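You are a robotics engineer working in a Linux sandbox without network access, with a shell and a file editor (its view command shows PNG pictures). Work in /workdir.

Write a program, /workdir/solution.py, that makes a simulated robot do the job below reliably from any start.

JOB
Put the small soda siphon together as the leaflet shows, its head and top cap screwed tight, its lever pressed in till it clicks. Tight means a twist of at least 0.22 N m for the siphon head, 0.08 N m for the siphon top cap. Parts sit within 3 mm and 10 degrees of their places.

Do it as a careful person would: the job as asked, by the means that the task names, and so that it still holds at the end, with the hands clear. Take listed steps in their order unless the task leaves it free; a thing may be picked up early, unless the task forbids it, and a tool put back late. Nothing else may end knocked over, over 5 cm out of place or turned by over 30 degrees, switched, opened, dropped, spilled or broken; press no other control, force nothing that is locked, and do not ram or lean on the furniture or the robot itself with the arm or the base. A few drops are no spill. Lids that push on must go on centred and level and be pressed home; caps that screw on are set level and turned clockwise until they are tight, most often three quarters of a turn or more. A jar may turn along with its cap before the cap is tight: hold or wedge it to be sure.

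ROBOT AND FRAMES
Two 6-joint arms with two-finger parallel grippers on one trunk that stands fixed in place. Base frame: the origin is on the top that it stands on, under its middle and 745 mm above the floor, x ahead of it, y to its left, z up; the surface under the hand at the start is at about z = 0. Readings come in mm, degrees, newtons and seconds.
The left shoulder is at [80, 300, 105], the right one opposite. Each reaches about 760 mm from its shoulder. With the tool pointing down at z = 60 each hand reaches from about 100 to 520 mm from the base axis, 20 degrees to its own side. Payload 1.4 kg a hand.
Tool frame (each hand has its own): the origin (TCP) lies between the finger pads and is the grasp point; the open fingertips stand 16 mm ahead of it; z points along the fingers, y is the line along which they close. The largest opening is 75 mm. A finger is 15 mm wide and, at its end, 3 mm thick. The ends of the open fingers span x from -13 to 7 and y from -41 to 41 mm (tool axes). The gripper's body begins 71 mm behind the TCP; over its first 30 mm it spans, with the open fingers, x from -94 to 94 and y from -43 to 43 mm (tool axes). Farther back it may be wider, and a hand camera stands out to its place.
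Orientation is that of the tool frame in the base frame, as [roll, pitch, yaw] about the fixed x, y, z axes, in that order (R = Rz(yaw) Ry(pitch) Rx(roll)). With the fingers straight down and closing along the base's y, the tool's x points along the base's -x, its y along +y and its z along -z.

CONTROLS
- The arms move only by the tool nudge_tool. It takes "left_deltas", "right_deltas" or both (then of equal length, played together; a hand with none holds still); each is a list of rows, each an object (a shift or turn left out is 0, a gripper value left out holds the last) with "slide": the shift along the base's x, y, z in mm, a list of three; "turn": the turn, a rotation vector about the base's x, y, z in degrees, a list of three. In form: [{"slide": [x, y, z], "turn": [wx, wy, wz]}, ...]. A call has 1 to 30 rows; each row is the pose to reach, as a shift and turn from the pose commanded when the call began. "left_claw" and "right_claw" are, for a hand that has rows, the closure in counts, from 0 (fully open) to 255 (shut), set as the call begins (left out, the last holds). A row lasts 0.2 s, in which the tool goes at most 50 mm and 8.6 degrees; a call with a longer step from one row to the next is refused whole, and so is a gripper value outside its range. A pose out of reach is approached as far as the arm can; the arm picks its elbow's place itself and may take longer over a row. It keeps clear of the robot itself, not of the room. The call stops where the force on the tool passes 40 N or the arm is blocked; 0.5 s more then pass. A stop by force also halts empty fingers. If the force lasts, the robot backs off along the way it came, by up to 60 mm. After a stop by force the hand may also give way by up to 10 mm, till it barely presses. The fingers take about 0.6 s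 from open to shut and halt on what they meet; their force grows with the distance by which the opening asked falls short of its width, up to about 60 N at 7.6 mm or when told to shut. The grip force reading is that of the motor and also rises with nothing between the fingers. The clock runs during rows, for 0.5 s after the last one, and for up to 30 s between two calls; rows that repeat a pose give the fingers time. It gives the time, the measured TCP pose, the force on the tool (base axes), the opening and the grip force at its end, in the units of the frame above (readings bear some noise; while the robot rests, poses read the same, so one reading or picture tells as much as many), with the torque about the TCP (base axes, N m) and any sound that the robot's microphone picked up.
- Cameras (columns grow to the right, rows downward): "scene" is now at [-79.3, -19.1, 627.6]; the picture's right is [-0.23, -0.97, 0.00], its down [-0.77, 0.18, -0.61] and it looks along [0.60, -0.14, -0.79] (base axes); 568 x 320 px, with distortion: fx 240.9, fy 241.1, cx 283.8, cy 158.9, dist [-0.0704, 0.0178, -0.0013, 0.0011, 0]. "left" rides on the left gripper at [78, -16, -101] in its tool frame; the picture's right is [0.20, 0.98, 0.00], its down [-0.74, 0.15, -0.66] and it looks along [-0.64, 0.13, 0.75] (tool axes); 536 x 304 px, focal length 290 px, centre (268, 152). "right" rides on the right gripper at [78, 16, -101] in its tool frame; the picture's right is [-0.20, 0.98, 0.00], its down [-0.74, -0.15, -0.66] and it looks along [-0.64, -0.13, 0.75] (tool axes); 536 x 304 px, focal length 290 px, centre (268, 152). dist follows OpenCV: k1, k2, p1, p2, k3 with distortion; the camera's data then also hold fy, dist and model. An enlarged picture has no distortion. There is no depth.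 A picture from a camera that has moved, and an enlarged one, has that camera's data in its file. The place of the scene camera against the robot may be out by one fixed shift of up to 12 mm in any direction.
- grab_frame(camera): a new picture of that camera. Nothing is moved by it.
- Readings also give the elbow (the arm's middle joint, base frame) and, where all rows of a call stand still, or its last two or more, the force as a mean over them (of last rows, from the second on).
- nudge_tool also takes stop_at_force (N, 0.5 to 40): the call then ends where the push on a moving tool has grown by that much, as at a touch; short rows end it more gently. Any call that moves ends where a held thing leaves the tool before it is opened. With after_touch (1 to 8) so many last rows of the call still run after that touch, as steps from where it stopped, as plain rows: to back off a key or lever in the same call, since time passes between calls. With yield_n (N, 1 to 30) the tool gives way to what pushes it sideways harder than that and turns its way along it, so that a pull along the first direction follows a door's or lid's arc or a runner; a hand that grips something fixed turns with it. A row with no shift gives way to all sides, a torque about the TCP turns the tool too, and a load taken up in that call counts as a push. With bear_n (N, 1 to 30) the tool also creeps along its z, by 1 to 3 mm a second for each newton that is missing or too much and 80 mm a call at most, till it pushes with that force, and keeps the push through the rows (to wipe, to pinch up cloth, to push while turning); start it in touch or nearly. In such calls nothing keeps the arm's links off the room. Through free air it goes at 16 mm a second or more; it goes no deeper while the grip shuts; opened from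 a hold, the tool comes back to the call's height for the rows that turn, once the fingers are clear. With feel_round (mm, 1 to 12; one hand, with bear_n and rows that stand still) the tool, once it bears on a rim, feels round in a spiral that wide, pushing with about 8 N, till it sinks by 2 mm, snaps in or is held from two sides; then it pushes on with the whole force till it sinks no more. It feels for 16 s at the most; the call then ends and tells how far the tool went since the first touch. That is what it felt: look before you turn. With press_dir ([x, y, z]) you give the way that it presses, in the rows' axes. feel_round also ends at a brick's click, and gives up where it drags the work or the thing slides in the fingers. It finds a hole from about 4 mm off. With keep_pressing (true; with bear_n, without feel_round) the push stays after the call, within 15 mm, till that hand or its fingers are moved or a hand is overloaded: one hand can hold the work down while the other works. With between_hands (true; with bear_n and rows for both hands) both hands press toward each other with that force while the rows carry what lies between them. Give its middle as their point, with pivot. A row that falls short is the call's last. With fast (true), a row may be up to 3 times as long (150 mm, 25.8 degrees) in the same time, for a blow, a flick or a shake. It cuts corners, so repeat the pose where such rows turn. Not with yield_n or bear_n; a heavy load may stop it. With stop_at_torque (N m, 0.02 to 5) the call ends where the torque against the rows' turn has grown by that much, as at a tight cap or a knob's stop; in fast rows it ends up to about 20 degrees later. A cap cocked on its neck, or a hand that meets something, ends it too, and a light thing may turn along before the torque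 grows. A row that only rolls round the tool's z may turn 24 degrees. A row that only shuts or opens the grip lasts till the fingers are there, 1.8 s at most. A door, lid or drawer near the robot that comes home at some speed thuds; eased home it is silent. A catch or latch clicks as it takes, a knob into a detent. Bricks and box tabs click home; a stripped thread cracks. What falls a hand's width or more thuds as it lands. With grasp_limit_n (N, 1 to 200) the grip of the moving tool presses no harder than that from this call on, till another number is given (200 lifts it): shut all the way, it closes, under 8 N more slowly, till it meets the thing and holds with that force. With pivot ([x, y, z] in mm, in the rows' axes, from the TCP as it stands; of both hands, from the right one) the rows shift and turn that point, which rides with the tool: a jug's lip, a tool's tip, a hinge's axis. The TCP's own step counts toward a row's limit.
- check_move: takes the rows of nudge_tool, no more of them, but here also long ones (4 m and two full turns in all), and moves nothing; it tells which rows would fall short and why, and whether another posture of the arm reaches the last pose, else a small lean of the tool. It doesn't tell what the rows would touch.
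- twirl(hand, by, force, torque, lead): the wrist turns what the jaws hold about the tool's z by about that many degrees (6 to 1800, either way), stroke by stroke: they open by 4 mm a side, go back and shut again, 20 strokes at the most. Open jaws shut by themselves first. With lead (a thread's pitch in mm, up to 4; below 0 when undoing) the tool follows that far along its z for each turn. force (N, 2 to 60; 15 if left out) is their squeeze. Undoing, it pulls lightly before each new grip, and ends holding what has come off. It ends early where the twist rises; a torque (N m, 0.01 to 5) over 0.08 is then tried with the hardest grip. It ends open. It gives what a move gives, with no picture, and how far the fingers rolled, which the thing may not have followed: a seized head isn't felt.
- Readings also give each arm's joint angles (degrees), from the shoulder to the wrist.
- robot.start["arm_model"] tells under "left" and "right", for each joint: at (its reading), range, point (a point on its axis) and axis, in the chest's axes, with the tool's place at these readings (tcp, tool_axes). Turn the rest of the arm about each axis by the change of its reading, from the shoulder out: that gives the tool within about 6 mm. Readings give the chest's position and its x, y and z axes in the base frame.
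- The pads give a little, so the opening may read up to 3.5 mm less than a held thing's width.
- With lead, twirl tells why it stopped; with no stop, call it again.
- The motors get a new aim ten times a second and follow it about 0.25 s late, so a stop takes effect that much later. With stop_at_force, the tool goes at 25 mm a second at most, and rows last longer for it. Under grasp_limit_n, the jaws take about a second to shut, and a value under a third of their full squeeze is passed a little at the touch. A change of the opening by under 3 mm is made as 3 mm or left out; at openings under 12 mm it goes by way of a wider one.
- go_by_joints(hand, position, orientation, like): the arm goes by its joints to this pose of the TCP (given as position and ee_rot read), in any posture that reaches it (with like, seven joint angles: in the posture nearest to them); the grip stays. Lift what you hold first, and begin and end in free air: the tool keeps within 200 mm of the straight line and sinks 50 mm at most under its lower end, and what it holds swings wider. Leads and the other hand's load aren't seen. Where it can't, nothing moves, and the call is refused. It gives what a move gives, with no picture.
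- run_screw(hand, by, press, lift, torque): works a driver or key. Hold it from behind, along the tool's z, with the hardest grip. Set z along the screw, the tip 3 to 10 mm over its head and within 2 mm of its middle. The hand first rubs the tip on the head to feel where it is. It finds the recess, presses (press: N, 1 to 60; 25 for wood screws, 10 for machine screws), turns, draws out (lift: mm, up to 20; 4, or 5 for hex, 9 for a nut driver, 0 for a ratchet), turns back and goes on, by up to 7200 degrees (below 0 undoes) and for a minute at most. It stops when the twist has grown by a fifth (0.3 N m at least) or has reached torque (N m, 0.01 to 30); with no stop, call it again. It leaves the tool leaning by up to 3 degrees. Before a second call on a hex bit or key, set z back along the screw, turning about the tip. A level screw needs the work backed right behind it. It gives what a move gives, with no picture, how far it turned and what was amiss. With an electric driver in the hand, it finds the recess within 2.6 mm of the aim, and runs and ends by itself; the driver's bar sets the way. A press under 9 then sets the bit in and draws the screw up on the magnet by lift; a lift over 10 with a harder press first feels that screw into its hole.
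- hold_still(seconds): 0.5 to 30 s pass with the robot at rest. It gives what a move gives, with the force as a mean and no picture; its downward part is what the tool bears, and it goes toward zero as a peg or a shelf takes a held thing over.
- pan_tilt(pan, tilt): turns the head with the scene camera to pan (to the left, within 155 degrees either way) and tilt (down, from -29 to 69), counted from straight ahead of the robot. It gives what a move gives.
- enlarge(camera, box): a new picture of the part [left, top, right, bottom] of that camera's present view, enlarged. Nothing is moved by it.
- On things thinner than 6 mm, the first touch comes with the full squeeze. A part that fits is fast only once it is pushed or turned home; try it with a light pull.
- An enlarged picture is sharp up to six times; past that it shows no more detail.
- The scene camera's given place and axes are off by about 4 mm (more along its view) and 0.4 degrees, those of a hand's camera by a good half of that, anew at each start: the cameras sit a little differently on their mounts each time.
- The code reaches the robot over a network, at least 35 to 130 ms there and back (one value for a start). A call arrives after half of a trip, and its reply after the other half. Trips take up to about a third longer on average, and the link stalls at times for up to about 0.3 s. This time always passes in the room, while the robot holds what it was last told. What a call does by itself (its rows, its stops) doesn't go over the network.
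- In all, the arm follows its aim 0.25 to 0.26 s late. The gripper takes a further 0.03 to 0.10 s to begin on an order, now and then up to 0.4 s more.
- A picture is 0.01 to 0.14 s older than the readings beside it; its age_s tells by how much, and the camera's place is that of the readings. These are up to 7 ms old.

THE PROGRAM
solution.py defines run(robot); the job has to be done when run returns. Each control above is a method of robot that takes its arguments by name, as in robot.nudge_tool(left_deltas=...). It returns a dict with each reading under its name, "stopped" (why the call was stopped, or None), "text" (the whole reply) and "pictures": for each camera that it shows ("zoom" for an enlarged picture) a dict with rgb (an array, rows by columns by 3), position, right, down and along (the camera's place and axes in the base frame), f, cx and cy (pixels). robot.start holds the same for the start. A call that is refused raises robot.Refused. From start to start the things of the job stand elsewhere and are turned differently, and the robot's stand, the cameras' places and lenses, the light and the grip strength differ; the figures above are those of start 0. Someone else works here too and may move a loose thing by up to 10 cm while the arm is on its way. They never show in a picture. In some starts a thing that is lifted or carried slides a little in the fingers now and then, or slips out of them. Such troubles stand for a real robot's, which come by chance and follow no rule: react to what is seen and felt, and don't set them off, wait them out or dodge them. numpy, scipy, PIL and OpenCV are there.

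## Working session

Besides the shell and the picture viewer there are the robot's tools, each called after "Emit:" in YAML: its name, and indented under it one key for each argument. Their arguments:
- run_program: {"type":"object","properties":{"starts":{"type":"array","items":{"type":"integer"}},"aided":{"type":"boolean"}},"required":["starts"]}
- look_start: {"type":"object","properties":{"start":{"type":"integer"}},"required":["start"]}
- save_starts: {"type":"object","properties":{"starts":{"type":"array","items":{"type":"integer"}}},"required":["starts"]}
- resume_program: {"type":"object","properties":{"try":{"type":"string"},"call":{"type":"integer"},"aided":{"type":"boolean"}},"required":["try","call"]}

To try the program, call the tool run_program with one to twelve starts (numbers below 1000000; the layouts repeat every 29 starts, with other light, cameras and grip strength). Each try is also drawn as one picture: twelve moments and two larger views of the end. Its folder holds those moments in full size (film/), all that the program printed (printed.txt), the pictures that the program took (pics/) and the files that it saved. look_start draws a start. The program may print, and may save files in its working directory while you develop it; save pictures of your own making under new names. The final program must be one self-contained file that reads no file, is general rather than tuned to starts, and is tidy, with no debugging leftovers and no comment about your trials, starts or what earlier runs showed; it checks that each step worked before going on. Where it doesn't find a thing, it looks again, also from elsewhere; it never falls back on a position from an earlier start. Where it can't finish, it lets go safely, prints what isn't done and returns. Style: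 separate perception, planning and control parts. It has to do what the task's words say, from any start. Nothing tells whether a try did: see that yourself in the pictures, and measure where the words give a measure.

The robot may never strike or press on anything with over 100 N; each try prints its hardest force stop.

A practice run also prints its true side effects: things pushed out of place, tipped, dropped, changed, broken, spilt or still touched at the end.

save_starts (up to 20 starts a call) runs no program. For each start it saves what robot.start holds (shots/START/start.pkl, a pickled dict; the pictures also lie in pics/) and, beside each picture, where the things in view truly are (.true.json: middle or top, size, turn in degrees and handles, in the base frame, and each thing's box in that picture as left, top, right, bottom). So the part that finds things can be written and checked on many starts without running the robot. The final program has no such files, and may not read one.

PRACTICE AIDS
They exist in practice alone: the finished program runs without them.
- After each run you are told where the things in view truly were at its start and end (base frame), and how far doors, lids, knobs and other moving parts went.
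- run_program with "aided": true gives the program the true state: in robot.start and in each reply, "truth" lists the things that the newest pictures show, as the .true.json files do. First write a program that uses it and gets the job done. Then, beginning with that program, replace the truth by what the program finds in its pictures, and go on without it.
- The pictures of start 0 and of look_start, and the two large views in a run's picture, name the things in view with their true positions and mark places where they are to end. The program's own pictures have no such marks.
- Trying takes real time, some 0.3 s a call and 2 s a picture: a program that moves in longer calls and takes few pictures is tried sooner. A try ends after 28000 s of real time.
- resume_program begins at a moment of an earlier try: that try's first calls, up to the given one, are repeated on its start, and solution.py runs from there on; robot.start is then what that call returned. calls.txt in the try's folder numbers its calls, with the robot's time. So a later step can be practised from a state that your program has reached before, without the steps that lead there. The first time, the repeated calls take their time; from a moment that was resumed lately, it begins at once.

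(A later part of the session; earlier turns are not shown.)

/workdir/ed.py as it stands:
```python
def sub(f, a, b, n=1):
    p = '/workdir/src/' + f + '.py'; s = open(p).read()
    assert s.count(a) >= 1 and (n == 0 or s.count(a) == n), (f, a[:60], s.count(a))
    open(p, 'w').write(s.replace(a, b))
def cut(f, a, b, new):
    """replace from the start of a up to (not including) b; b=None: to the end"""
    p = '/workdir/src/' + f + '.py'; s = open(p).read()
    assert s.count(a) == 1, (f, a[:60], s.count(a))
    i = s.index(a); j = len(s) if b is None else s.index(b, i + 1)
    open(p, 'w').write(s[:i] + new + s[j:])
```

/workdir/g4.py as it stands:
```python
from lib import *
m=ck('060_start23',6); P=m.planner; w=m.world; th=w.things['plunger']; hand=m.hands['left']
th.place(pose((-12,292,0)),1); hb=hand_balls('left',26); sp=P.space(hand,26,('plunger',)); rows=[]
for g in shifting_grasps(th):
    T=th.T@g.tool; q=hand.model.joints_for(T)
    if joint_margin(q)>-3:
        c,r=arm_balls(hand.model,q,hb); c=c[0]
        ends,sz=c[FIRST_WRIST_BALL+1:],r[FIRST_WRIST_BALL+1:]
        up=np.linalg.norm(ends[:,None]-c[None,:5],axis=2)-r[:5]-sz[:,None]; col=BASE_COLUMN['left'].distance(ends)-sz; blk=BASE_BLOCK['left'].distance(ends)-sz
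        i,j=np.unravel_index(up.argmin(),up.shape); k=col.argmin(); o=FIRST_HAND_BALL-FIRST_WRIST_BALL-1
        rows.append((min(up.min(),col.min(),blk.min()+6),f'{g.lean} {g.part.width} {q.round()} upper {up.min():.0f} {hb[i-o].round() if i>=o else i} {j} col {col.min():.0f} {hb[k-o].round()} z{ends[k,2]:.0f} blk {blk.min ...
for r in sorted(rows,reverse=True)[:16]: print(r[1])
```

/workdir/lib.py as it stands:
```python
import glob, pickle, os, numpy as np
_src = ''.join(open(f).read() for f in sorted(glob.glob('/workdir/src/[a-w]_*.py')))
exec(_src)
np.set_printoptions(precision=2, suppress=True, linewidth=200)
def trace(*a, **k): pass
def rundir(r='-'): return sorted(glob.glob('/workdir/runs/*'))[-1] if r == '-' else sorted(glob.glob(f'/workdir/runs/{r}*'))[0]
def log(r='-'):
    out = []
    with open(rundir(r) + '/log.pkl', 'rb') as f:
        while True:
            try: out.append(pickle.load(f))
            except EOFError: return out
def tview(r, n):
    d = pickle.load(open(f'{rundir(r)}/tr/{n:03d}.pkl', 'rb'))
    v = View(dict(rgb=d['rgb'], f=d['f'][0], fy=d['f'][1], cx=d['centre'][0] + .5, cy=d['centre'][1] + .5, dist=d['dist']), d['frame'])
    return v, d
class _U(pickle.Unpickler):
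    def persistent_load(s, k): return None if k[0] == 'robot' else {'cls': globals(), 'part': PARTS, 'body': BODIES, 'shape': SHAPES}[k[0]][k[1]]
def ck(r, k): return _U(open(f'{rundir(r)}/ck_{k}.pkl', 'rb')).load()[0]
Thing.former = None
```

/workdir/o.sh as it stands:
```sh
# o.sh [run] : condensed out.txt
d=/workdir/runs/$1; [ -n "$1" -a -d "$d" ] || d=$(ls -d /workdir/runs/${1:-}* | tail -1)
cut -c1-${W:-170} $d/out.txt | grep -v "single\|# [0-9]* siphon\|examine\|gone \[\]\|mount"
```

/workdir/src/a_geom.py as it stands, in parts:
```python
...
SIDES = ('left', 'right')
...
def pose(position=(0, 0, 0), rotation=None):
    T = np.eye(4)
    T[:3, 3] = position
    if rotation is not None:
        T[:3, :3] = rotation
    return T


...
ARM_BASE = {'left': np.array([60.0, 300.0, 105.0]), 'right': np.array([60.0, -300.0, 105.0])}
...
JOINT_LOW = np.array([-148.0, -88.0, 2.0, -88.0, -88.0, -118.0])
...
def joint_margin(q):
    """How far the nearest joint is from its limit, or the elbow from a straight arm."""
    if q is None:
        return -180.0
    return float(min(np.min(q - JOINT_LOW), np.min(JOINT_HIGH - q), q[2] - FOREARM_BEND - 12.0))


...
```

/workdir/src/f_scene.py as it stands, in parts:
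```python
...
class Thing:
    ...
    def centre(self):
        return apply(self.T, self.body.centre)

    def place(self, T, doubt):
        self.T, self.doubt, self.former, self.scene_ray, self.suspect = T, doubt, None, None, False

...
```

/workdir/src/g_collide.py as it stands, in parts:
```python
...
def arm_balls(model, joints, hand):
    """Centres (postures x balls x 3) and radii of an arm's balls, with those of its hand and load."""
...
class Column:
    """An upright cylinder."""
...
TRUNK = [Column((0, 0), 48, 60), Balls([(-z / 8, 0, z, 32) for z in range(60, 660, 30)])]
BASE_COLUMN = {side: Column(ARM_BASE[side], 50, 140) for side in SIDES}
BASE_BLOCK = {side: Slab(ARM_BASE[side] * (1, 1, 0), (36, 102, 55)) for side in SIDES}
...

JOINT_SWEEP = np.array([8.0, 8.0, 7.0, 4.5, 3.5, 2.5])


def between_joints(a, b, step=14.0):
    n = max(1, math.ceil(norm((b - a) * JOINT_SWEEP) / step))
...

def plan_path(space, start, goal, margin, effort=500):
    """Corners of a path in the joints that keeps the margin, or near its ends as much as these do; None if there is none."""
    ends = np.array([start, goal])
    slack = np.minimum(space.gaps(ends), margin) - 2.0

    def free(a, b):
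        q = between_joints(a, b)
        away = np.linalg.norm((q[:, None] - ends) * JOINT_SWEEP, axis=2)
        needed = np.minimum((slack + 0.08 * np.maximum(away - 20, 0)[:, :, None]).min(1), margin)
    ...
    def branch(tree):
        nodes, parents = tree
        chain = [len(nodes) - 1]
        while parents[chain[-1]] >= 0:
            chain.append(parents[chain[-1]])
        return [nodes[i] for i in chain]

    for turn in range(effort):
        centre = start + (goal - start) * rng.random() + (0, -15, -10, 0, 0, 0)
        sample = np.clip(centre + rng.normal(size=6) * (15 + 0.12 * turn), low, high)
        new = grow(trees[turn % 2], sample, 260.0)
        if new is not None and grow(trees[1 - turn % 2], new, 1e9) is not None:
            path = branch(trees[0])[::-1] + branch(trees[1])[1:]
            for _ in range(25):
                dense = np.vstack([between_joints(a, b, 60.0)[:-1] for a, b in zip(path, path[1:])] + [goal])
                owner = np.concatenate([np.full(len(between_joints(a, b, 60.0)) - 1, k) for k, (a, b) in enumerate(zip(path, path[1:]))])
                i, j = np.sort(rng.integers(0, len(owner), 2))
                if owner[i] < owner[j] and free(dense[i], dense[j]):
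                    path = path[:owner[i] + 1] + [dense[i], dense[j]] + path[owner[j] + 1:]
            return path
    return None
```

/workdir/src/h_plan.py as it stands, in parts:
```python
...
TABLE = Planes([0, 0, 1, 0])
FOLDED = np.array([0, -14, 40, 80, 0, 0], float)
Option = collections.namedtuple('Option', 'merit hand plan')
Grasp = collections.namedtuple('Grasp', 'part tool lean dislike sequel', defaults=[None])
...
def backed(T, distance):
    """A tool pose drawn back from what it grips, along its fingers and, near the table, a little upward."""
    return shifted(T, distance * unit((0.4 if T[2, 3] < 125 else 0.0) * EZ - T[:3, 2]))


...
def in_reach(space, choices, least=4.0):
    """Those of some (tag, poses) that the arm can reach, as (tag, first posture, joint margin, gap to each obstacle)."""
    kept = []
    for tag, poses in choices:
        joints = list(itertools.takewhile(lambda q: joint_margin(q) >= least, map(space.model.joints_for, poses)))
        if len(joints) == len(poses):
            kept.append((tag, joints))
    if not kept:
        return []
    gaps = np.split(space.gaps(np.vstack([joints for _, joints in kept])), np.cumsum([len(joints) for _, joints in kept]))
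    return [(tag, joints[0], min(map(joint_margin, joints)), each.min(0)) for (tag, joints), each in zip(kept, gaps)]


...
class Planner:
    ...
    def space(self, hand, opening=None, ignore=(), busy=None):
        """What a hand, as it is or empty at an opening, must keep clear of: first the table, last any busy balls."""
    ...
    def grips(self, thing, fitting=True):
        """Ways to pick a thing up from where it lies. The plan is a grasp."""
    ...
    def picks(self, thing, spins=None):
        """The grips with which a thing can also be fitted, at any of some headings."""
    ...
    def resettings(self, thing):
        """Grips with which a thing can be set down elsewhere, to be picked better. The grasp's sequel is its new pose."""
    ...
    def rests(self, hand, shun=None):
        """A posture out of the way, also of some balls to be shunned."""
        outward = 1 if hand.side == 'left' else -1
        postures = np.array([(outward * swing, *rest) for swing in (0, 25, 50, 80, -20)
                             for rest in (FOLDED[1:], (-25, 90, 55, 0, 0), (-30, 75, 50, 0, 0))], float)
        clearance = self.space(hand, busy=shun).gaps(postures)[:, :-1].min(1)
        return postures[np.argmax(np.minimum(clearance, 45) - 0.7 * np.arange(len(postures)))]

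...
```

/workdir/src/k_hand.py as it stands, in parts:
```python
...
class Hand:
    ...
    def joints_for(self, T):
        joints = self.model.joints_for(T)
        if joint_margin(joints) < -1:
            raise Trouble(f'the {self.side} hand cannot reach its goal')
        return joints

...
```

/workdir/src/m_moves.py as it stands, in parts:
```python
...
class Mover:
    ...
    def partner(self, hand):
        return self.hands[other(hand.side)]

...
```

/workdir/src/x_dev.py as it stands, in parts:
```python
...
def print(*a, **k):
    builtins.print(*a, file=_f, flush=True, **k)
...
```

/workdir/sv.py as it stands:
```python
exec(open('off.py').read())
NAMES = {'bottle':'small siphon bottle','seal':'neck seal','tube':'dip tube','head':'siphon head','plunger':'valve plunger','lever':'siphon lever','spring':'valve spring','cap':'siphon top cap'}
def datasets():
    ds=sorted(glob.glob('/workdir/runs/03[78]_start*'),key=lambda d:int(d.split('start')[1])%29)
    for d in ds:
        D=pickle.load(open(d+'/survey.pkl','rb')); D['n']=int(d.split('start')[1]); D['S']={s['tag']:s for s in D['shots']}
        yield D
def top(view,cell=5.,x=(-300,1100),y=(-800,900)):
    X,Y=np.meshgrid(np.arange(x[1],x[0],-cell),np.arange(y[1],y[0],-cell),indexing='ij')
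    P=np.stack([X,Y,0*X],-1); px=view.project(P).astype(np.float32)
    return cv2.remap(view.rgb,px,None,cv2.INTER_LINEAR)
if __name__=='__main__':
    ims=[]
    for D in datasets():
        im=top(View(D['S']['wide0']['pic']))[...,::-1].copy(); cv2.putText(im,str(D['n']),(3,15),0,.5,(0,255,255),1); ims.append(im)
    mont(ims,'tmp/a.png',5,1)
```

Emit:
save_starts:
  starts: [20,21,22,23,24,25,26,27,28]

```text
shots/20: start.pkl, pics/000_scene.true.json, pics/000_right.true.json, pics/000_left.true.json
shots/21: start.pkl, pics/000_scene.true.json, pics/000_right.true.json, pics/000_left.true.json
shots/22: start.pkl, pics/000_scene.true.json, pics/000_right.true.json, pics/000_left.true.json
shots/23: start.pkl, pics/000_scene.true.json, pics/000_right.true.json, pics/000_left.true.json
shots/24: start.pkl, pics/000_scene.true.json, pics/000_right.true.json, pics/000_left.true.json
shots/25: start.pkl, pics/000_scene.true.json, pics/000_right.true.json, pics/000_left.true.json
shots/26: start.pkl, pics/000_scene.true.json, pics/000_right.true.json, pics/000_left.true.json
shots/27: start.pkl, pics/000_scene.true.json, pics/000_right.true.json, pics/000_left.true.json
shots/28: start.pkl, pics/000_scene.true.json, pics/000_right.true.json, pics/000_left.true.json
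```

```bash
cd /workdir && cat pl.py; grep -n "joint_margin\|JOINT_LOW\|JOINT_HIGH" src/[a-w]*.py | cut -c1-170; cat src/e_calib.py
```

```text
exec(open('sv2.py').read().split("if __name__=='__main__':\n    ims")[0])
import os
def worlds():
    for D in datasets():
        if len(sys.argv)>1 and str(D['n']) not in sys.argv[1:]: continue
        f=f"tmp/w{D['n']}.pkl"
        if not os.path.exists(f):
            w,hands,eyes=surveyed(D); pickle.dump((w.ground,{n:t.T for n,t in w.things.items()}),open(f,'wb'))
        w=World(); w.ground,Ts=pickle.load(open(f,'rb'))
        for n,T in Ts.items():
            if T is not None: w.things[n].place(T,6)
        link=Link(Replay(D)); cal=Calibration(); hands={s:Hand(link,cal.models[s]) for s in SIDES}
        for s in SIDES: link.poses[s]=forward(s,FOLDED); link.readings[s+'_grip_width']=75
        yield D['n'],w,hands
if __name__=='__main__':
  for n,w,hands in worlds():
    P=Planner(w,hands); t=time.time(); site=P.best_site(); t1=time.time()-t; C=norm(site-P.site)>1 and P.carries(site)
    print(n,P.site[:2].round(),site[:2].round(),round(P.prospects(site)),f'{t1:.1f}s carry',C and (round(C[0].merit),C[0].hand.side,int(C[0].plan.sequel[0][2,3])),end='')
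    W=w.supposing('bottle',pose(site)); Q=Planner(W,hands); out=[]
    for name in ORDER:
        th=W.things[name]
        if th.T is not None:
            o=Q.picks(th); s=f'{name} '+(f'{o[0].merit:.0f}{o[0].hand.side[0]}{o[0].plan.lean}' if o else f'NONE(grips {len(Q.grips(th,False))})')
            if not o: t=time.time(); r=Q.resettings(th); s+=f' reset {r and (round(r[0].merit),r[0].plan.part.width,r[0].plan.lean)} {time.time()-t:.1f}s'
            out.append(s); th.T=None
        if name in('head','cap'): o=Q.screwings(th.part); out.append(f'[{o[0].merit:.0f}{o[0].hand.side[0]}{o[0].plan[1]-o[0].plan[2]:.0f}]' if o else '[NONE]')
    print('     ',' '.join(out))
src/a_geom.py:137:JOINT_LOW = np.array([-148.0, -88.0, 2.0, -88.0, -88.0, -118.0])
src/a_geom.py:138:JOINT_HIGH = np.array([148.0, 118.0, 175.0, 88.0, 88.0, 118.0])
src/a_geom.py:186:def joint_margin(q):
src/a_geom.py:190:    return float(min(np.min(q - JOINT_LOW), np.min(JOINT_HIGH - q), q[2] - FOREARM_BEND - 12.0))
src/g_collide.py:162:    low, high = JOINT_LOW + 4, JOINT_HIGH - 4
src/h_plan.py:80:        joints = list(itertools.takewhile(lambda q: joint_margin(q) >= least, map(space.model.joints_for, poses)))
src/h_plan.py:86:    return [(tag, joints[0], min(map(joint_margin, joints)), each.min(0)) for (tag, joints), each in zip(kept, gaps)]
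src/k_hand.py:131:        if joint_margin(joints) < -1:
src/m_moves.py:30:                if joint_margin(hand.model.joints_for(T)) > 3 or lean > 60:


# =====================================================================================
# Perception: where the hands truly are, learnt from things that stand on the table
# =====================================================================================

class ArmModel:
    """The errors of an arm's readings: six joint offsets, then a shift and a turn each of its base and of its tool."""

    MEAN = np.array([-0.15, 0.9, -0.2, 0, 0, 0, 0, 0, -3, -0.1, -0.8, -0.1, -0.9, 0.2, -2.5, 0, 0.4, 0])
    SPREAD = np.array([0.4, 0.5, 0.4, 2.5, 2.5, 2.5, 12, 12, 12, 0.4, 0.3, 0.3, 0.7, 0.7, 0.7, 0.25, 0.25, 0.25])

    def __init__(self, side):
        self.side = side
        self.set(self.MEAN.copy())

    def set(self, values):
        self.values, self.offsets = values, values[:6]
        self.base = shifted(turned(np.eye(4), rot(values[9:12]), ARM_BASE[self.side]), values[6:9])
        self.tool = pose(values[12:15], rot(values[15:18]))

    def true_pose(self, joints):
        return self.base @ forward(self.side, joints + self.offsets) @ self.tool

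    def joints_for(self, T):
        """The joint readings at which the hand truly has this pose, or None."""
        joints = inverse(self.side, inv(self.base) @ T @ inv(self.tool))
        return None if joints is None else joints - self.offsets

    def predict(self, joints, point, axis):
        """Where a point and a direction of the tool's frame truly are, and how these depend on the errors."""
        shoulder, elbow, pitch, wrist, tool = (self.base @ F for F in joint_frames(self.side, joints + self.offsets))
        T = tool @ self.tool
        foot = ARM_BASE[self.side] + self.values[6:9]
        point, axis = apply(T, point), T[:3, :3] @ axis
        hinges = [(self.base[:3, 2], foot)] + [(F[:3, 1], F[:3, 3]) for F in (shoulder, elbow, pitch)]
        hinges += [(wrist[:3, 0], wrist[:3, 3]), (wrist[:3, 2], wrist[:3, 3])]
        hinges += [(a, foot) for a in np.eye(3)] + [(a, T[:3, 3]) for a in T[:3, :3].T]
        axes, centres = (np.array(c) for c in zip(*hinges))
        turns = np.c_[np.radians(np.cross(axes, point - centres)), np.cross(axes, axis)[:, :2]]
        shifts = np.c_[np.vstack([np.eye(3), tool[:3, :3].T]), np.zeros((6, 2))]
        return np.r_[point, np.degrees(axis[:2])], np.vstack([turns[:6], shifts[:3], turns[6:9], shifts[3:], turns[9:]]).T


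class Calibration:
    """Both arms' errors, fitted to all sightings of landmarks: upright things of known height that have not moved."""

    FLOOR = np.diag(np.array([0.35, 0.35, 0.3, 0.2, 0.2]) ** 2)
    TILT = np.array([[1, 0, 0, 0, 0, 0], [0, 1, 0, 0, 0, 0], [0, 0, 1, 0, 0, 0], [0, 0, 0, 0, 1, 0], [0, 0, 0, -1, 0, 0]], float)
    COLUMNS = {'left': slice(0, 18), 'right': slice(18, 36)}

    def __init__(self):
        self.models = {side: ArmModel(side) for side in SIDES}
        self.landmarks, self.sightings = [], []
        self.covariance = None
        for side in SIDES:
            usual = pose((400, ARM_BASE[side][1], 110), hand_rotation(0, 0))
            mark = self.new_landmark(usual[:2, 3] + (-1.2, 0), 2.0)
            self.sightings.append((side, inverse(side, usual), np.zeros(3), -EZ, usual[2, 3] - 4, mark, np.diag([0.3, 0.3, 0.3, 0, 0])))
        self.solve(3)

    def new_landmark(self, place, spread=25.0):
        self.landmarks.append({'place': np.array(place[:2], float), 'first': np.array(place[:2], float), 'spread': spread})
        return len(self.landmarks) - 1

    def _linearise(self, side, joints, point, axis, height, mark):
        seen, slopes = self.models[side].predict(joints, point, axis)
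        J = np.zeros((5, 36 + 2 * len(self.landmarks)))
        J[:, self.COLUMNS[side]] = slopes
        J[:2, 36 + 2 * mark:38 + 2 * mark] = -np.eye(2)
        return seen - np.r_[self.landmarks[mark]['place'], height, 0, 0], J

    def solve(self, rounds=2):
        spread = np.r_[ArmModel.SPREAD, ArmModel.SPREAD, np.repeat([m['spread'] for m in self.landmarks], 2)]
        for _ in range(rounds):
            away = [self.models[side].values - ArmModel.MEAN for side in SIDES] + [m['place'] - m['first'] for m in self.landmarks]
            H, g = np.diag(spread ** -2), -np.concatenate(away) / spread ** 2
            for n, (*sighting, weight) in enumerate(self.sightings):
                miss, J = self._linearise(*sighting)
                if n < len(self.sightings) - 1 or _ > 0:
                    weight = weight / (1 + miss @ weight @ miss / 16)
                H += J.T @ weight @ J
                g -= J.T @ weight @ miss
            self.covariance = np.linalg.inv(H)
            step = self.covariance @ g
            for side in SIDES:
                self.models[side].set(self.models[side].values + step[self.COLUMNS[side]])
            for mark, move in zip(self.landmarks, step[36:].reshape(-1, 2)):
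                mark['place'] += move

    def add(self, side, joints, fit, middle, mark):
        """Learn from a fit of a standing thing. Gives its landmark: the old one, a new one if it moved, None if it is not standing."""
        back = inv(self.models[side].true_pose(joints))
        place = apply(fit.T, middle)
        sighting = side, joints, apply(back, place), back[:3, :3] @ fit.axis, middle[2]
        noise = self.TILT @ fit.covariance @ self.TILT.T * 4 + self.FLOOR
        for fresh in ([] if mark is None else [False]) + [True]:
            if fresh:
                mark = self.new_landmark(place)
                self.solve(1)
            miss, J = self._linearise(*sighting, mark)
            if miss @ np.linalg.solve(J @ self.covariance @ J.T + noise, miss) < 45:
                self.sightings.append((*sighting, mark, np.linalg.inv(noise)))
                self.solve()
                return mark
        return None

    def doubt(self, side, joints):
        """The standard errors of the TCP's place (mm) and of its lean (degrees)."""
        slopes = self.models[side].predict(joints, np.zeros(3), self.models[side].true_pose(joints)[2, :3])[1]
        columns = self.COLUMNS[side]
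        variance = np.diag(slopes @ self.covariance[columns, columns] @ slopes.T)
        return math.sqrt(variance[:3].sum()), math.sqrt(variance[3:].sum())
```

```bash
cd /workdir && cat sv2.py | head -60; ls tmp/w*.pkl | tr '\n' ' '
```

```text
exec(open('sv.py').read().split("if __name__")[0])
import time
class Replay:
    """serves stored pictures; a zoom is the stored zoom that best covers the box"""
    class Refused(Exception): pass
    def __init__(s,D): s.D=D; s.start=D['start']; s.wide=View(D['S']['wide0']['pic']); s.n=0
    def grab_frame(s,camera): return dict(pictures={'scene':s.D['S']['wide0']['pic']})
    def enlarge(s,camera,box):
        s.n+=1; c=np.array([(box[0]+box[2])/2,(box[1]+box[3])/2]); P=s.wide.eye+800*s.wide.ray(c); best=None
        for t,sh in s.D['S'].items():
            if t.startswith('wide'): continue
            v=View(sh['pic']); p=v.project(P); m=np.max(np.abs(p-v.size/2)/(v.size/2)); w=536*241/v.f[0]
            cost=max(m-.55,0)*4+abs(math.log(w/(box[2]-box[0])))
            if best is None or cost<best[0]: best=(cost,sh['pic'])
        return dict(pictures={'zoom':best[1]})
LOG=[]
def trace(tag,view,items,fit=None): LOG.append((tag,view,items,fit))
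def surveyed(D,verbose=False):
    r=Replay(D); link=Link(r); cal=Calibration(); w=World(); hands={s:Hand(link,cal.models[s]) for s in SIDES}; eyes=Eyes(link,hands,cal,w)
    w.ground.learn(eyes.whole['scene'])
    for s in SIDES: link.poses[s]=forward(s,D['S']['wide0']['q'][s]); link.readings[s+'_grip_width']=75
    S=Survey(eyes); LOG.clear(); t=time.time(); miss=S.find('scene',list(w.things.values()))
    if verbose:
        print(D['n'],f'{time.time()-t:.1f}s',r.n,'missing',[m.name for m in miss],'walls',[p.round(2).tolist() for p in w.ground.walls],'gone',[t.name for t in S.vanished()])
        print('    ',' '.join(f"{t.split()[1]}:{t.split()[2][1:]}/{f.score:.2f}" for t,v,i,f in LOG))
        off=[]
        for n,th in w.things.items():
            tr=D['truth'].get(NAMES.get(n,'tube stand'))
            if th.T is not None and tr:
                c=apply(th.T,{'head':(19.5,0,29.5),'lever':(26.4,0,7),'tube':(0,0,88)}.get(n,(0,0,0))); off.append((n,c[:2]-tr['centre'][:2]))
                if n=='lever' and abs(wrap(heading(th.T[:3,0])-tr['yaw']))>4: print('    lever yaw',wrap(heading(th.T[:3,0])-tr['yaw']))
        m=np.median([o for n,o in off],0); print('     shift',m,[(n,(o-m).round()) for n,o in off if norm(o-m)>5])
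    return w,hands,eyes
if __name__=='__main__':
    ims=[]
    for D in datasets():
        if len(sys.argv)>1 and str(D['n']) not in sys.argv[1:]: continue
        w,hands,eyes=surveyed(D,True); g=w.ground
        im=eyes.whole['scene'].sample(eyes.whole['scene'].rgb,g.points).copy(); im[g.room<0]//=3
        for p in g.walls: im[g.points@p[:3]+p[3]<0,0]=120
        for th in w.loose():
            for b in w.balls_of(th): cv2.circle(im,tuple(int(a) for a in ((b[:2]-g.CORNER)/5)[::-1]),int(b[3]/5),(0,255,0),1)
        ims.append(np.ascontiguousarray(im[::-1,::-1,::-1][20:,15:-15]))
    mont(ims,'tmp/a.png',5,1)
tmp/w0.pkl tmp/w1.pkl tmp/w2.pkl tmp/w3.pkl tmp/w39.pkl tmp/w4.pkl tmp/w40.pkl tmp/w41.pkl tmp/w42.pkl tmp/w43.pkl tmp/w44.pkl tmp/w45.pkl tmp/w46.pkl tmp/w47.pkl tmp/w48.pkl tmp/w5.pkl tmp/w6.pkl tmp/w7.pkl tmp/w8.pkl tmp/w9.pkl 
```

```bash
cd /workdir && cat > e1.py <<'E'
from ed import *
sub('a_geom', """JOINT_LOW = np.array([-148.0, -88.0, 2.0, -88.0, -88.0, -118.0])
JOINT_HIGH = np.array([148.0, 118.0, 175.0, 88.0, 88.0, 118.0])
""", """JOINT_LOW = {side: np.array([swing, -88.0, 2.0, -88.0, -88.0, -118.0]) for side, swing in zip(SIDES, (-173.0, -148.0))}
JOINT_HIGH = {side: np.array([swing, 118.0, 175.0, 88.0, 88.0, 118.0]) for side, swing in zip(SIDES, (148.0, 173.0))}
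""")
sub('a_geom', "def joint_margin(q):", "def joint_margin(side, q):")
sub('a_geom', "np.min(q - JOINT_LOW), np.min(JOINT_HIGH - q)", "np.min(q - JOINT_LOW[side]), np.min(JOINT_HIGH[side] - q)")
sub('g_collide', "low, high = JOINT_LOW + 4, JOINT_HIGH - 4", "low, high = JOINT_LOW[space.model.side] + 4, JOINT_HIGH[space.model.side] - 4")
sub('h_plan', """    kept = []
    for tag, poses in choices:
        joints = list(itertools.takewhile(lambda q: joint_margin(q) >= least,""", """    kept, margin = [], functools.partial(joint_margin, space.model.side)
    for tag, poses in choices:
        joints = list(itertools.takewhile(lambda q: margin(q) >= least,""")
sub('h_plan', "min(map(joint_margin, joints))", "min(map(margin, joints))")
sub('k_hand', "joint_margin(joints)", "joint_margin(self.side, joints)")
sub('m_moves', "joint_margin(hand.model", "joint_margin(hand.side, hand.model")
sub('g_collide', "Column(ARM_BASE[side], 50, 140) for", "Column(ARM_BASE[side], 50, 140, 50) for")
sub('g_collide', """        centre = start + (goal - start) * rng.random() + (0, -15, -10, 0, 0, 0)
        sample = np.clip(centre + rng.normal(size=6) * (15 + 0.12 * turn), low, high)
""", """        centre = start + (goal - start) * rng.random() + (0, -15, -10, 0, 0, 0)
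        if turn > 40 and rng.random() < 0.5:
            sample = np.clip(np.r_[centre[0], TUCKED[rng.integers(len(TUCKED))]] + rng.normal(size=6) * (20, 8, 8, 12, 12, 12), low, high)
        else:
            sample = np.clip(centre + rng.normal(size=6) * min(75, 15 + 0.12 * turn), low, high)
""")
sub('g_collide', "JOINT_SWEEP = np.array([8.0, 8.0, 7.0, 4.5, 3.5, 2.5])\n", """JOINT_SWEEP = np.array([8.0, 8.0, 7.0, 4.5, 3.5, 2.5])
FOLDED = np.array([0, -14, 40, 80, 0, 0], float)
TUCKED = np.array([FOLDED[1:], (-25, 90, 55, 0, 0), (-30, 75, 50, 0, 0), (-30, 110, 84, 0, 0), (-10, 50, -10, 0, 0)], float)
""")
sub('g_collide', "effort=500", "effort=1200")
sub('h_plan', "FOLDED = np.array([0, -14, 40, 80, 0, 0], float)\n", "")
sub('h_plan', """        postures = np.array([(outward * swing, *rest) for swing in (0, 25, 50, 80, -20)
                             for rest in (FOLDED[1:], (-25, 90, 55, 0, 0), (-30, 75, 50, 0, 0))], float)
""", """        postures = np.array([(outward * swing, *rest) for swing in (0, 25, 50, 80, -20) for rest in TUCKED[:3]], float)
""")
E
python3 e1.py; cat > g3.py <<'E'
from lib import *
import time
m=ck('060_start23',6); P=m.planner; w=m.world; th=w.things['plunger']
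for at in [(-14,274),(-12,292),(-8,287),(-5,300)]:
  th.place(pose((*at,0)),1)
  print(at,'picks',[(round(o.merit),o.plan.lean) for o in P.picks(th)[:4]],'grips',len(P.grips(th,False)))
  r=P.resettings(th)
  if not r: continue
  o=r[0]; h=o.hand; print('  ',round(o.merit),o.plan.lean,o.plan.part.width,h.joints_for(th.T@o.plan.tool).round())
  goal=h.joints_for(backed(th.T@o.plan.tool,50)); sp=P.space(h,o.plan.part.opening,busy=m.partner(h).arm_balls())
  for mg in (22,9):
    t=time.time(); p=plan_path(sp,h.joints,goal,mg); print('  ',mg,None if p is None else len(p),round(time.time()-t,1))
print(np.round(p))
E
python3 g3.py
```

```text
(-14, 274) picks [] grips 2
   70 -24 14 [-127.   -8.  145.   63.    8.  -22.]
   22 14 1.8
   9 10 1.6
(-12, 292) picks [] grips 0
(-8, 287) picks [] grips 0
(-5, 300) picks [] grips 0
[[ -31.   -0.  143.  -48.   48.    2.]
 [ -30.   -3.  141.  -38.   45.    0.]
 [ -48.  -18.   82.   23.    8.    5.]
 [ -94.  -16.   61.   16.   -5.    5.]
 [-113.  -15.   54.   11.   -8.    4.]
 [-113.  -15.   54.   11.   -8.    4.]
 [-125.  -13.   53.   16.   -2.   -1.]
 [-130.  -12.   60.   23.    2.   -6.]
 [-125.  -12.  129.   70.    9.  -22.]
 [-125.  -11.  135.   76.    7.  -20.]]
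```

```bash
cd /workdir && sed -i 's/joint_margin(q)/joint_margin("left",q)/' g4.py && sed -i 's/if joint_margin("left",q)>-3:/if joint_margin("left",q)>-3 and sp.gaps(q)[0,0]>-3:/' g4.py && python3 g4.py
```

```text
-48 5.1 [-146.   16.  132.   77.    7.   -9.] upper 15 [  84.  -17. -112.   20.] 1 col 16 [ 3. 15.  4.  4.] z39 blk 20 table 4
-40 5.1 [-147.    7.  135.   75.    6.  -11.] upper 14 [  84.  -17. -112.   20.] 0 col 15 [ 3. 15.  4.  4.] z40 blk 20 table 18
-48 5.1 [-135.   14.  135.   76.   10.  -12.] upper 19 [  84.  -17. -112.   20.] 1 col 13 [ 3. 15.  4.  4.] z39 blk 19 table 4
-40 5.1 [-136.    5.  137.   74.    9.  -14.] upper 18 [  84.  -17. -112.   20.] 0 col 12 [ 3. 15.  4.  4.] z40 blk 19 table 18
-32 14 [-128.   -2.  145.   65.   11.  -21.] upper 16 [  84.  -17. -112.   20.] 0 col 12 [ -3.  22. -36.  10.] z45 blk 6 table 0
-32 5.1 [-138.   -4.  139.   73.    8.  -17.] upper 15 [  84.  -17. -112.   20.] 0 col 11 [ 2. 16. -6.  5.] z48 blk 19 table 26
-48 5.1 [-157.   17.  130.   78.    3.   -6.] upper 11 [  84.  -17. -112.   20.] 1 col 18 [ 4. 14. 13.  2.] z34 blk 23 table 4
-48 5.1 [-124.   12.  138.   75.   13.  -15.] upper 22 [  84.  -17. -112.   20.] 1 col 10 [ 2. 16. -6.  5.] z45 blk 13 table 4
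-24 5.1 [-140.  -13.  142.   71.    7.  -20.] upper 15 [  84.  -17. -112.   20.] 0 col 10 [ 2. 16. -6.  5.] z49 blk 19 table 27
-24 14 [-140.   -9.  146.   64.    7.  -20.] upper 9 [  84.  -17. -112.   20.] 0 col 10 [  84.  -17. -112.   20.] z153 blk 16 table 1
-32 14 [-138.    1.  142.   65.    8.  -17.] upper 9 [  84.  -17. -112.   20.] 0 col 18 [  84.  -17. -112.   20.] z155 blk 18 table 0
-40 5.1 [-157.    8.  133.   76.    3.   -7.] upper 9 [  84.  -17. -112.   20.] 1 col 19 [ 4. 14. 13.  2.] z34 blk 23 table 18
-32 5.1 [-148.   -2.  137.   73.    5.  -13.] upper 9 [  84.  -17. -112.   20.] 0 col 15 [ 3. 15.  4.  4.] z40 blk 20 table 26
-40 5.1 [-126.    3.  140.   73.   12.  -18.] upper 21 [  84.  -17. -112.   20.] 0 col 8 [ 2. 16. -6.  5.] z47 blk 13 table 18
-16 5.1 [-142.  -22.  144.   71.    5.  -23.] upper 16 [  84.  -17. -112.   20.] 0 col 8 [ 2. 16. -6.  5.] z50 blk 19 table 27
-48 5.1 [-167.   17.  130.   78.   -0.   -3.] upper 7 [  84.  -17. -112.   20.] 1 col 21 [ 4. 14. 13.  2.] z34 blk 26 table 4
```

```bash
cd /workdir && f() { W=150 sh o.sh 060_start$1 | sed -n "/STEP $2/,/STEP $3/p" | grep -v "^stroke\|hover\|descend\|compare\|foot\|in hand"; }; f 28 4 5 | head -60; echo; f 20 8 9 | head -24; echo; f 25 7 8 | head -24
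```

```text
===== STEP 4 put the head in place: call 117 clock 150.5 real 129 cpu 19
  # 54 sight head 0.75 n308 [374.59 100.1   24.45] axis [-43.5  -34.93]
approach head left 6 merit 22 lean 104 [-46.44  13.18 113.5   42.25   0.65 100.35]
  # 55 sight head 0.68 n267 [372.68  97.25  25.38] axis [-43.39 -34.7 ]
approach head right 2 merit 4 lean -64 [ 58.16  25.37 104.62  16.56  21.73  12.71]
  # 56 sight head 0.60 n374 [371.04 101.94  26.24] axis [-42.34 -36.17]
approach head left 5 merit 29 lean 104 [-46.48   5.36 125.33  28.52   0.98 100.76]
  # 57 sight head 0.64 n266 [372.95  98.41  25.79] axis [-43.11 -35.05]
approach head right 2 merit 4 lean -64 [ 58.09  25.41 104.49  16.48  21.41  12.25]
  # 58 sight head 0.65 n369 [371.65 101.94  26.02] axis [-42.34 -36.12]
Trouble: there is no way to grip the head
  # 59 sight head 0.68 n248 [374.54 100.01  24.74] axis [-43.42 -34.9 ]
approach head left 2 merit 7 lean 104 [-46.65  13.19 113.56  42.14   0.23 100.18]
  # 60 sight head 0.66 n284 [373.65  98.3   25.24] axis [-43.23 -34.93]
approach head right 1 merit -17 lean -56 [ 58.92  22.33 114.25   1.72  23.44  10.  ]
  # 61 sight head 0.66 n390 [372.74 101.37  26.57] axis [-42.41 -35.96]
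approach head left 6 merit 15 lean 104 [-46.45   5.64 125.07  28.5    0.73 101.1 ]
  # 62 sight head 0.63 n265 [373.49  98.78  25.86] axis [-43.08 -35.07]
approach head right 2 merit -10 lean -64 [ 58.05  25.5  104.38  16.44  21.38  12.19]
  # 63 sight head 0.67 n364 [372.1  102.11  25.99] axis [-42.34 -36.05]
Trouble: there is no way to grip the head
  # 64 sight head 0.68 n250 [374.35  99.83  25.13] axis [-43.36 -34.99]
approach head right 9 merit 1 lean -80 [48.52 33.16 86.77 38.06 -5.33 11.85]
  # 65 sight head 0.63 n377 [374.36 101.25  25.62] axis [-42.34 -36.03]
approach head right 1 merit -30 lean -56 [ 58.55  22.45 114.04   1.36  22.13   8.63]
  # 66 sight head 0.65 n400 [373.45 102.32  26.56] axis [-42.31 -35.97]
approach head left 5 merit 0 lean 104 [-46.37   5.65 125.16  28.38   0.49 101.2 ]
  # 67 sight head 0.65 n276 [373.9   99.47  26.06] axis [-42.97 -35.2 ]
approach head left 3 merit -5 lean -72 [-49.72  13.25 114.5   38.96 -33.4  -82.69]
  # 68 sight head 0.67 n377 [372.32 100.04  24.76] axis [-43.2  -35.07]
Trouble: there is no way to grip the head
  # 69 sight head 0.69 n252 [375.11 100.91  24.62] axis [-43.29 -35.1 ]
approach head left 6 merit -13 lean 104 [-46.44  13.21 113.51  42.18   0.35 100.13]
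  # 70 sight head 0.67 n287 [373.42  98.13  25.44] axis [-43.2  -34.97]
approach head right 4 merit -29 lean -64 [ 58.04  25.51 104.37  16.6   21.44  12.33]
  # 71 sight head 0.66 n366 [371.78 102.53  26.23] axis [-42.32 -36.07]
approach head left 5 merit -6 lean 104 [-46.44   5.4  125.41  28.4    0.73 100.96]
  # 72 sight head 0.65 n263 [373.17  98.75  25.89] axis [-43.1  -35.01]
approach head right 4 merit -28 lean -64 [ 58.11  25.45 104.49  16.34  21.47  12.27]
  # 73 sight head 0.71 n374 [372.12 102.16  26.21] axis [-42.38 -36.05]
Trouble: there is no way to grip the head
  # 74 sight head 0.70 n252 [374.22 100.07  24.82] axis [-43.36 -34.88]
approach head left 4 merit -9 lean -72 [-49.35  12.96 115.01  38.27 -32.8  -81.79]
  # 75 sight head 0.73 n379 [372.69 100.65  25.  ] axis [-43.15 -35.11]
approach head left 5 merit -27 lean 104 [-47.    12.94 113.93  41.99  -0.18  99.55]
  # 76 sight head 0.73 n216 [373.56  98.17  25.2 ] axis [-43.21 -34.93]
approach head right 4 merit -41 lean -64 [ 58.04  25.54 104.43  16.45  21.48  12.35]
  # 77 sight head 0.73 n375 [372.17 102.65  26.55] axis [-42.31 -36.06]
approach head left 9 merit -20 lean 104 [-46.41   5.41 125.35  28.44   0.66 101.01]
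  # 78 sight head 0.68 n257 [373.37  98.61  25.87] axis [-43.1  -35.05]
Trouble: there is no way to grip the head
  # 79 sight head 0.73 n285 [373.35 102.27  26.5 ] axis [-42.13 -36.15]
approach head right 60 merit 82 lean 24 [51.5  43.08 67.   49.15  4.94 11.17]
  # 80 sight head 0.66 n254 [373.52 102.49  26.44] axis [-42.27 -36.08]
  # 81 sight head 0.68 n346 [373.29 101.92  25.98] axis [-42.34 -36.05]
at grasp t409.2 right p [363.66  93.42  30.69] lag [ 0.22  0.14 -2.29] E [-0.2  -0.31  0.78 -0.04] F [1.4 2.4 0. ] M [-0.02  0.02  0.03] w 58.0 0.1 No
lifted t413.2 right p [363.07  92.78  52.99] lag [ 0.17 -1.29 -4.52] E [-0.13  0.04  1.89 -0.01] F [-4.1 -5.  -5.2] M [ 0.08 -0.06 -0.03] w 38.5 41.2 
  # 82 inspect head 0.66 n411 [373.1  101.03  46.25] axis [-42.58 -36.05]
  # 83 inspect head 0.65 n412 [321.76 133.05  45.98] axis [-42.6  -35.82]
put down t418.5 right p [310.2  125.35  33.48] lag [ 1.03 -0.73  2.16] E [ 0.3   0.22  0.03 -0.03] F [-0.2  0.2 -0.2] M [-0.01  0.02  0.04] w 38.5 41.

===== STEP 8 put the spring in place: call 562 clock 752.0 real 673 cpu 64
Trouble: there is no way to grip the spring
  gone ['spring']
  # 155 sight spring 0.62 n252 [464.61 130.45  -0.27] axis [-2.42 -0.3 ]
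  # 156 sight spring 0.59 n312 [463.42 130.46  -0.41] axis [-2.52 -0.65]
approach spring left 44 merit 46 lean 36 [-25.17  17.16 114.71   9.67  -7.28  -6.12]
  # 157 sight spring 0.60 n375 [462.43 129.47  -0.42] axis [ 2.39 -1.25]
  # 158 sight spring 0.60 n369 [462.67 132.15  -0.61] axis [ 2.6  -1.06]
at grasp t779.4 left p [458.47 133.79  21.52] lag [0.09 1.12 0.74] E [ 0.68 -0.51 -0.68 -0.01] F [-1.9 -1.4  0.7] M [0.01 0.04 0.05] w 34.4 0.0 None {
lifted t784.1 left p [458.32 134.02  40.81] lag [-0.08  0.91 -4.93] E [-1.07  0.35  2.11  0.02] F [-0.8 -0.5 -0.8] M [-0.03 -0.03 -0.02] w 11.1 24.1 N
  # 159 inspect spring 0.63 n324 [463.94 132.44  18.88] axis [ 6.91 -1.35]
  # 160 inspect spring 0.66 n350 [276.33 -21.7  259.  ] axis [-3.91  4.91]
  # 161 sight bottle 0.67 n176 [277.11 -28.46  -0.22] axis [ 0.05 -0.03]
  # 162 sight bottle 0.58 n109 [278.88 -24.5   -1.03] axis [-0.18 -0.32]
  # 172 seated spring 0.65 n195 [276.32 -27.28 224.15] axis [-0.24 -0.88]
seated spring (array([0.05, 0.24, 1.15]), array([-0.24, -0.88]))
===== STEP 9 put the cap in place: call 627 clock 822.5 real 737 cpu 78

===== STEP 7 put the lever in place: call 444 clock 603.0 real 555 cpu 63
lever merits [ 23.  22. -99. -99. -99. -99. -99. -99. -99. -99. -99. -99. -99. -99. -99. -99. -99. -99. -99. -99. -99. -99. -99. -99. -99. -99. -99. -
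  # 101 sight lever 0.66 n204 [ 205.95 -161.44   -0.77] axis [-0.73 -0.66]
Trouble: there is no way to grip the lever
  # 102 sight lever 0.61 n238 [ 205.81 -162.03   -0.37] axis [-0.54 -0.81]
approach lever right 84 merit 92 lean -16 [ 34.53  16.02 114.46  59.44  -5.34  21.37]
  # 103 sight lever 0.83 n159 [ 204.84 -161.5     0.61] axis [-0.07  2.12]
  # 104 sight lever 0.80 n193 [ 205.09 -161.18   -0.14] axis [-0.7  2.5]
at grasp t626.9 right p [ 238.07 -151.96   18.61] lag [ 0.7  -1.17 -0.65] E [-0.13 -0.12  0.13 -0.03] F [-0.5 -1.8  0.3] M [-0.02 -0.03  0.04] w 35.0 
lifted t630.6 right p [ 238.02 -153.06   40.8 ] lag [-0.7  -1.36 -3.11] E [0.61 0.02 2.12 0.  ] F [ 2.1  2.  -3.1] M [ 0.06 -0.06 -0.03] w 13.0 42.0 N
  # 105 inspect lever 0.68 n154 [ 204.74 -161.99   21.39] axis [-0.16  1.09]
  # 106 inspect lever 0.70 n154 [ 286.36 -168.67   25.18] axis [-0.34 -1.37]
put down t638.5 right p [ 279.6  -136.79   18.7 ] lag [-0.42 -0.35  1.98] E [ 0.43 -0.3  -0.68 -0.04] F [-3.  -3.2  1.6] M [ 0.13  0.06 -0.02] w 13.0 
  # 107 sight lever 0.77 n143 [ 288.1  -170.25    0.43] axis [-1.08 -0.85]
lever merits [ 39.  39.  40.  41.  37. -99. -99. -99. -99. -99. -99. -99. -99. -99. -99. -99. -99. -99. -99. -99. -99. -99.  40.  43.  44.  45.  46.  
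  # 108 sight lever 0.51 n299 [ 291.49 -170.3    -2.13] axis [-1.73 -0.38]
approach lever right 2 merit 39 lean 47 [ 15.18  -0.54 134.69  38.84 -47.06 -84.99]
  # 109 sight lever 0.77 n249 [ 289.43 -171.83   -0.71] axis [ 0.37 -1.17]
  # 110 sight lever 0.75 n291 [ 289.93 -171.95   -0.07] axis [ 0.19 -0.7 ]
at grasp t658.0 right p [ 283.85 -150.82   16.6 ] lag [ 0.08 -1.94 -1.2 ] E [-0.16  0.59 -0.12 -0.03] F [ 4.  -2.2 -0.1] M [-0.02  0.02  0.02] w 35.0 
lifted t661.7 right p [ 284.2  -151.02   39.96] lag [ 0.25 -1.66 -2.94] E [ 0.19  0.54 -0.36 -0.23] F [-0.4  1.  -1.3] M [-0.01 -0.03 -0.01] w 12.8 44
  # 111 inspect lever 0.69 n215 [ 290.24 -172.97   22.84] axis [ 1.34 -0.38]
  # 112 inspect lever 0.71 n214 [399.98  14.11 255.86] axis [ 0.   -0.06]
  # 113 sight bottle 0.71 n93 [403.08  14.75  -0.73] axis [-0.33  0.41]
```

```bash
cd /workdir && f() { W=170 sh o.sh 060_start$1 | sed -n "/STEP $2/,/STEP $3/p" | grep -v "^stroke\|hover\|descend\|compare\|foot\|in hand"; }; W=170 sh o.sh 060_start21 | grep -B8 -A16 "held back" | grep -v "in hand"; echo; W=170 sh o.sh 060_start22 | grep -B12 -A8 "spout cannot"
```

```text
  # 53 sight head 0.68 n204 [216.79 464.04  24.33] axis [-42.69 -35.8 ]
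  # 54 sight head 0.65 n309 [217.22 464.32  23.86] axis [-42.61 -35.96]
at grasp t161.5 left p [211.49 455.96  29.05] lag [0.87 0.07 1.12] E [-0.32  0.13 -1.25 -0.06] F [ 1.7 -0.4  0.9] M [-0.01  0.03  0.02] w 57.6 0.0 None {}
lifted t165.3 left p [211.4  455.55  51.16] lag [-0.57  0.16 -2.71] E [ 0.51 -0.49  3.03  0.01] F [-0.5 -0.7 -2.2] M [0.01 0.   0.  ] w 38.6 49.5 None {}
  # 55 inspect head 0.66 n400 [217.35 463.95  45.87] axis [-42.72 -35.85]
  # 56 inspect head 0.61 n322 [450.77 -59.86  51.67] axis [20.02 50.61]
Trouble: the left hand is held back
  # 57 inspect head 0.64 n322 [450.76 -62.01  34.22] axis [18.95 52.33]
  # 58 inspect head 0.64 n318 [178.16 -56.12  50.04] axis [55.72  0.32]
put down t190.7 left p [186.29 -57.79  34.75] lag [ 2.18 -3.89  4.95] E [-0.06 -0.22 -0.53  0.05] F [ 0.1 -1.1  1.2] M [ 0.04 -0.02  0.02] w 38.1 46.9 None {}
  # 59 sight head 0.65 n202 [177.25 -60.85  29.6 ] axis [55.74 -0.38]
Trouble: the head cannot be fitted as it is held
  # 60 sight head 0.76 n242 [182.57 -59.4   26.74] axis [55.51 -0.42]
approach head right 17 merit 41 lean 88 [ 43.1   23.75 102.95  62.31 -12.44  43.06]
  # 61 sight head 0.50 n247 [181.48 -60.59  27.2 ] axis [55.24 -0.24]
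  # 62 sight head 0.53 n332 [181.6  -60.35  27.03] axis [55.24 -0.03]
at grasp t216.3 right p [230.17 -60.53  22.02] lag [ 0.29 -0.91  0.61] E [-0.28  0.17 -0.5   0.01] F [-1.7 -0.8 -0.7] M [ 0.02  0.02 -0.04] w 43.9 0.0 None {}
lifted t219.6 right p [229.73 -60.62  44.24] lag [-1.23 -0.06 -2.71] E [ 0.63 -0.34  2.41  0.  ] F [ 0.5  0.7 -2.8] M [ 0.11 -0.04 -0.02] w 25.0 50.0 None {}
  # 63 inspect head 0.59 n384 [181.41 -60.83  49.47] axis [55.23  0.18]
  # 64 inspect head 0.71 n386 [324.06  58.54 216.56] axis [ 0.3  -0.31]

stroke head h 177.6 turn 95 [0.08 0.14 0.08 0.02 0.11 0.15 0.1  0.07 0.08 0.03 0.14 0.06] w 24.8 [254.76  44.34]
stroke head h 176.9 turn 95 [0.08 0.02 0.12 0.09 0.07 0.06 0.11 0.03 0.05 0.05 0.06 0.03] w 24.7 [254.75  44.32]
stroke head h 176.1 turn 95 [ 0.06  0.07  0.1  -0.    0.07  0.08  0.08  0.04  0.01  0.06 -0.04  0.02] w 24.8 [254.54  44.32]
stroke head h 175.3 turn 95 [ 0.1   0.07  0.15  0.08  0.02  0.04  0.08 -0.05  0.03  0.05 -0.06  0.1 ] w 25.2 [254.64  44.32]
stroke head h 174.5 turn 95 [ 0.09  0.12  0.14  0.01  0.04  0.12  0.09 -0.08  0.1   0.07  0.15  0.09] w 24.8 [254.75  44.32]
stroke head h 173.7 turn 95 [ 0.09  0.13  0.14  0.01  0.1   0.09  0.12  0.1   0.03  0.01 -0.    0.08] w 25.0 [254.65  44.33]
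stroke head h 172.9 turn 61 [0.13 0.08 0.25 0.07 0.36 0.3  0.51 0.27] w 24.8 [254.75  44.12]
stroke head h 172.6 turn 30 [0.32 0.28 0.45 0.23] w 24.7 [255.7   43.96]
stroke head h 172.6 turn 30 [0.3  0.22 0.46 0.23] w 24.7 [256.53  43.67]
   spin [(-159.1, 5, 0.38, 0.32), (178.1, 1, 0.31, 0.36), (59.7, -3, 0.27, 0.56), (-11.4, -27, 0.1, 0.44)]
   spin [(-158.7, 0, 0.3, 0.6), (7.0, -5, 0.23, 0.85), (-37.7, -5, 0.11, 0.4), (-74.1, -6, 0.18, 0.34)]
   spin [(-159.9, 1, 0.35, 0.31), (30.0, -4, 0.23, 0.48), (76.5, -4, 0.26, 0.83), (-23.4, -6, 0.1, 1.74)]
Trouble: the spout cannot be seen
  gone ['bottle']
  # 82 sight bottle 0.75 n243 [258.47  41.89  -0.8 ] axis [-0.58  0.85]
holding t469.1 right p [249.52  40.19 114.81] lag [ 0.07 -0.06 -0.  ] E [-0.14  0.24 -0.01 -0.06] F [-1.   0.  -0.2] M [ 0.   -0.12  0.  ] w 65.6 34.5 None {}
  # 83 sight bottle 0.71 n207 [256.68  45.06   0.39] axis [-0.08  0.31]
stroke head h 172.6 turn 30 [0.3  0.26 0.35 0.3 ] w 24.7 [256.41  45.52]
stroke head h 172.5 turn 30 [0.33 0.28 0.44 0.27] w 24.8 [257.2  43.7]
stroke head h 172.5 turn 30 [0.32 0.22 0.46 0.28] w 24.8 [257.86  42.57]
   spin [(-163.3, 9, 0.41, 0.2), (53.4, -12, 0.2, 0.6), (82.8, -14, 0.18, 0.31), (5.2, -14, 0.14, 0.36)]
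```

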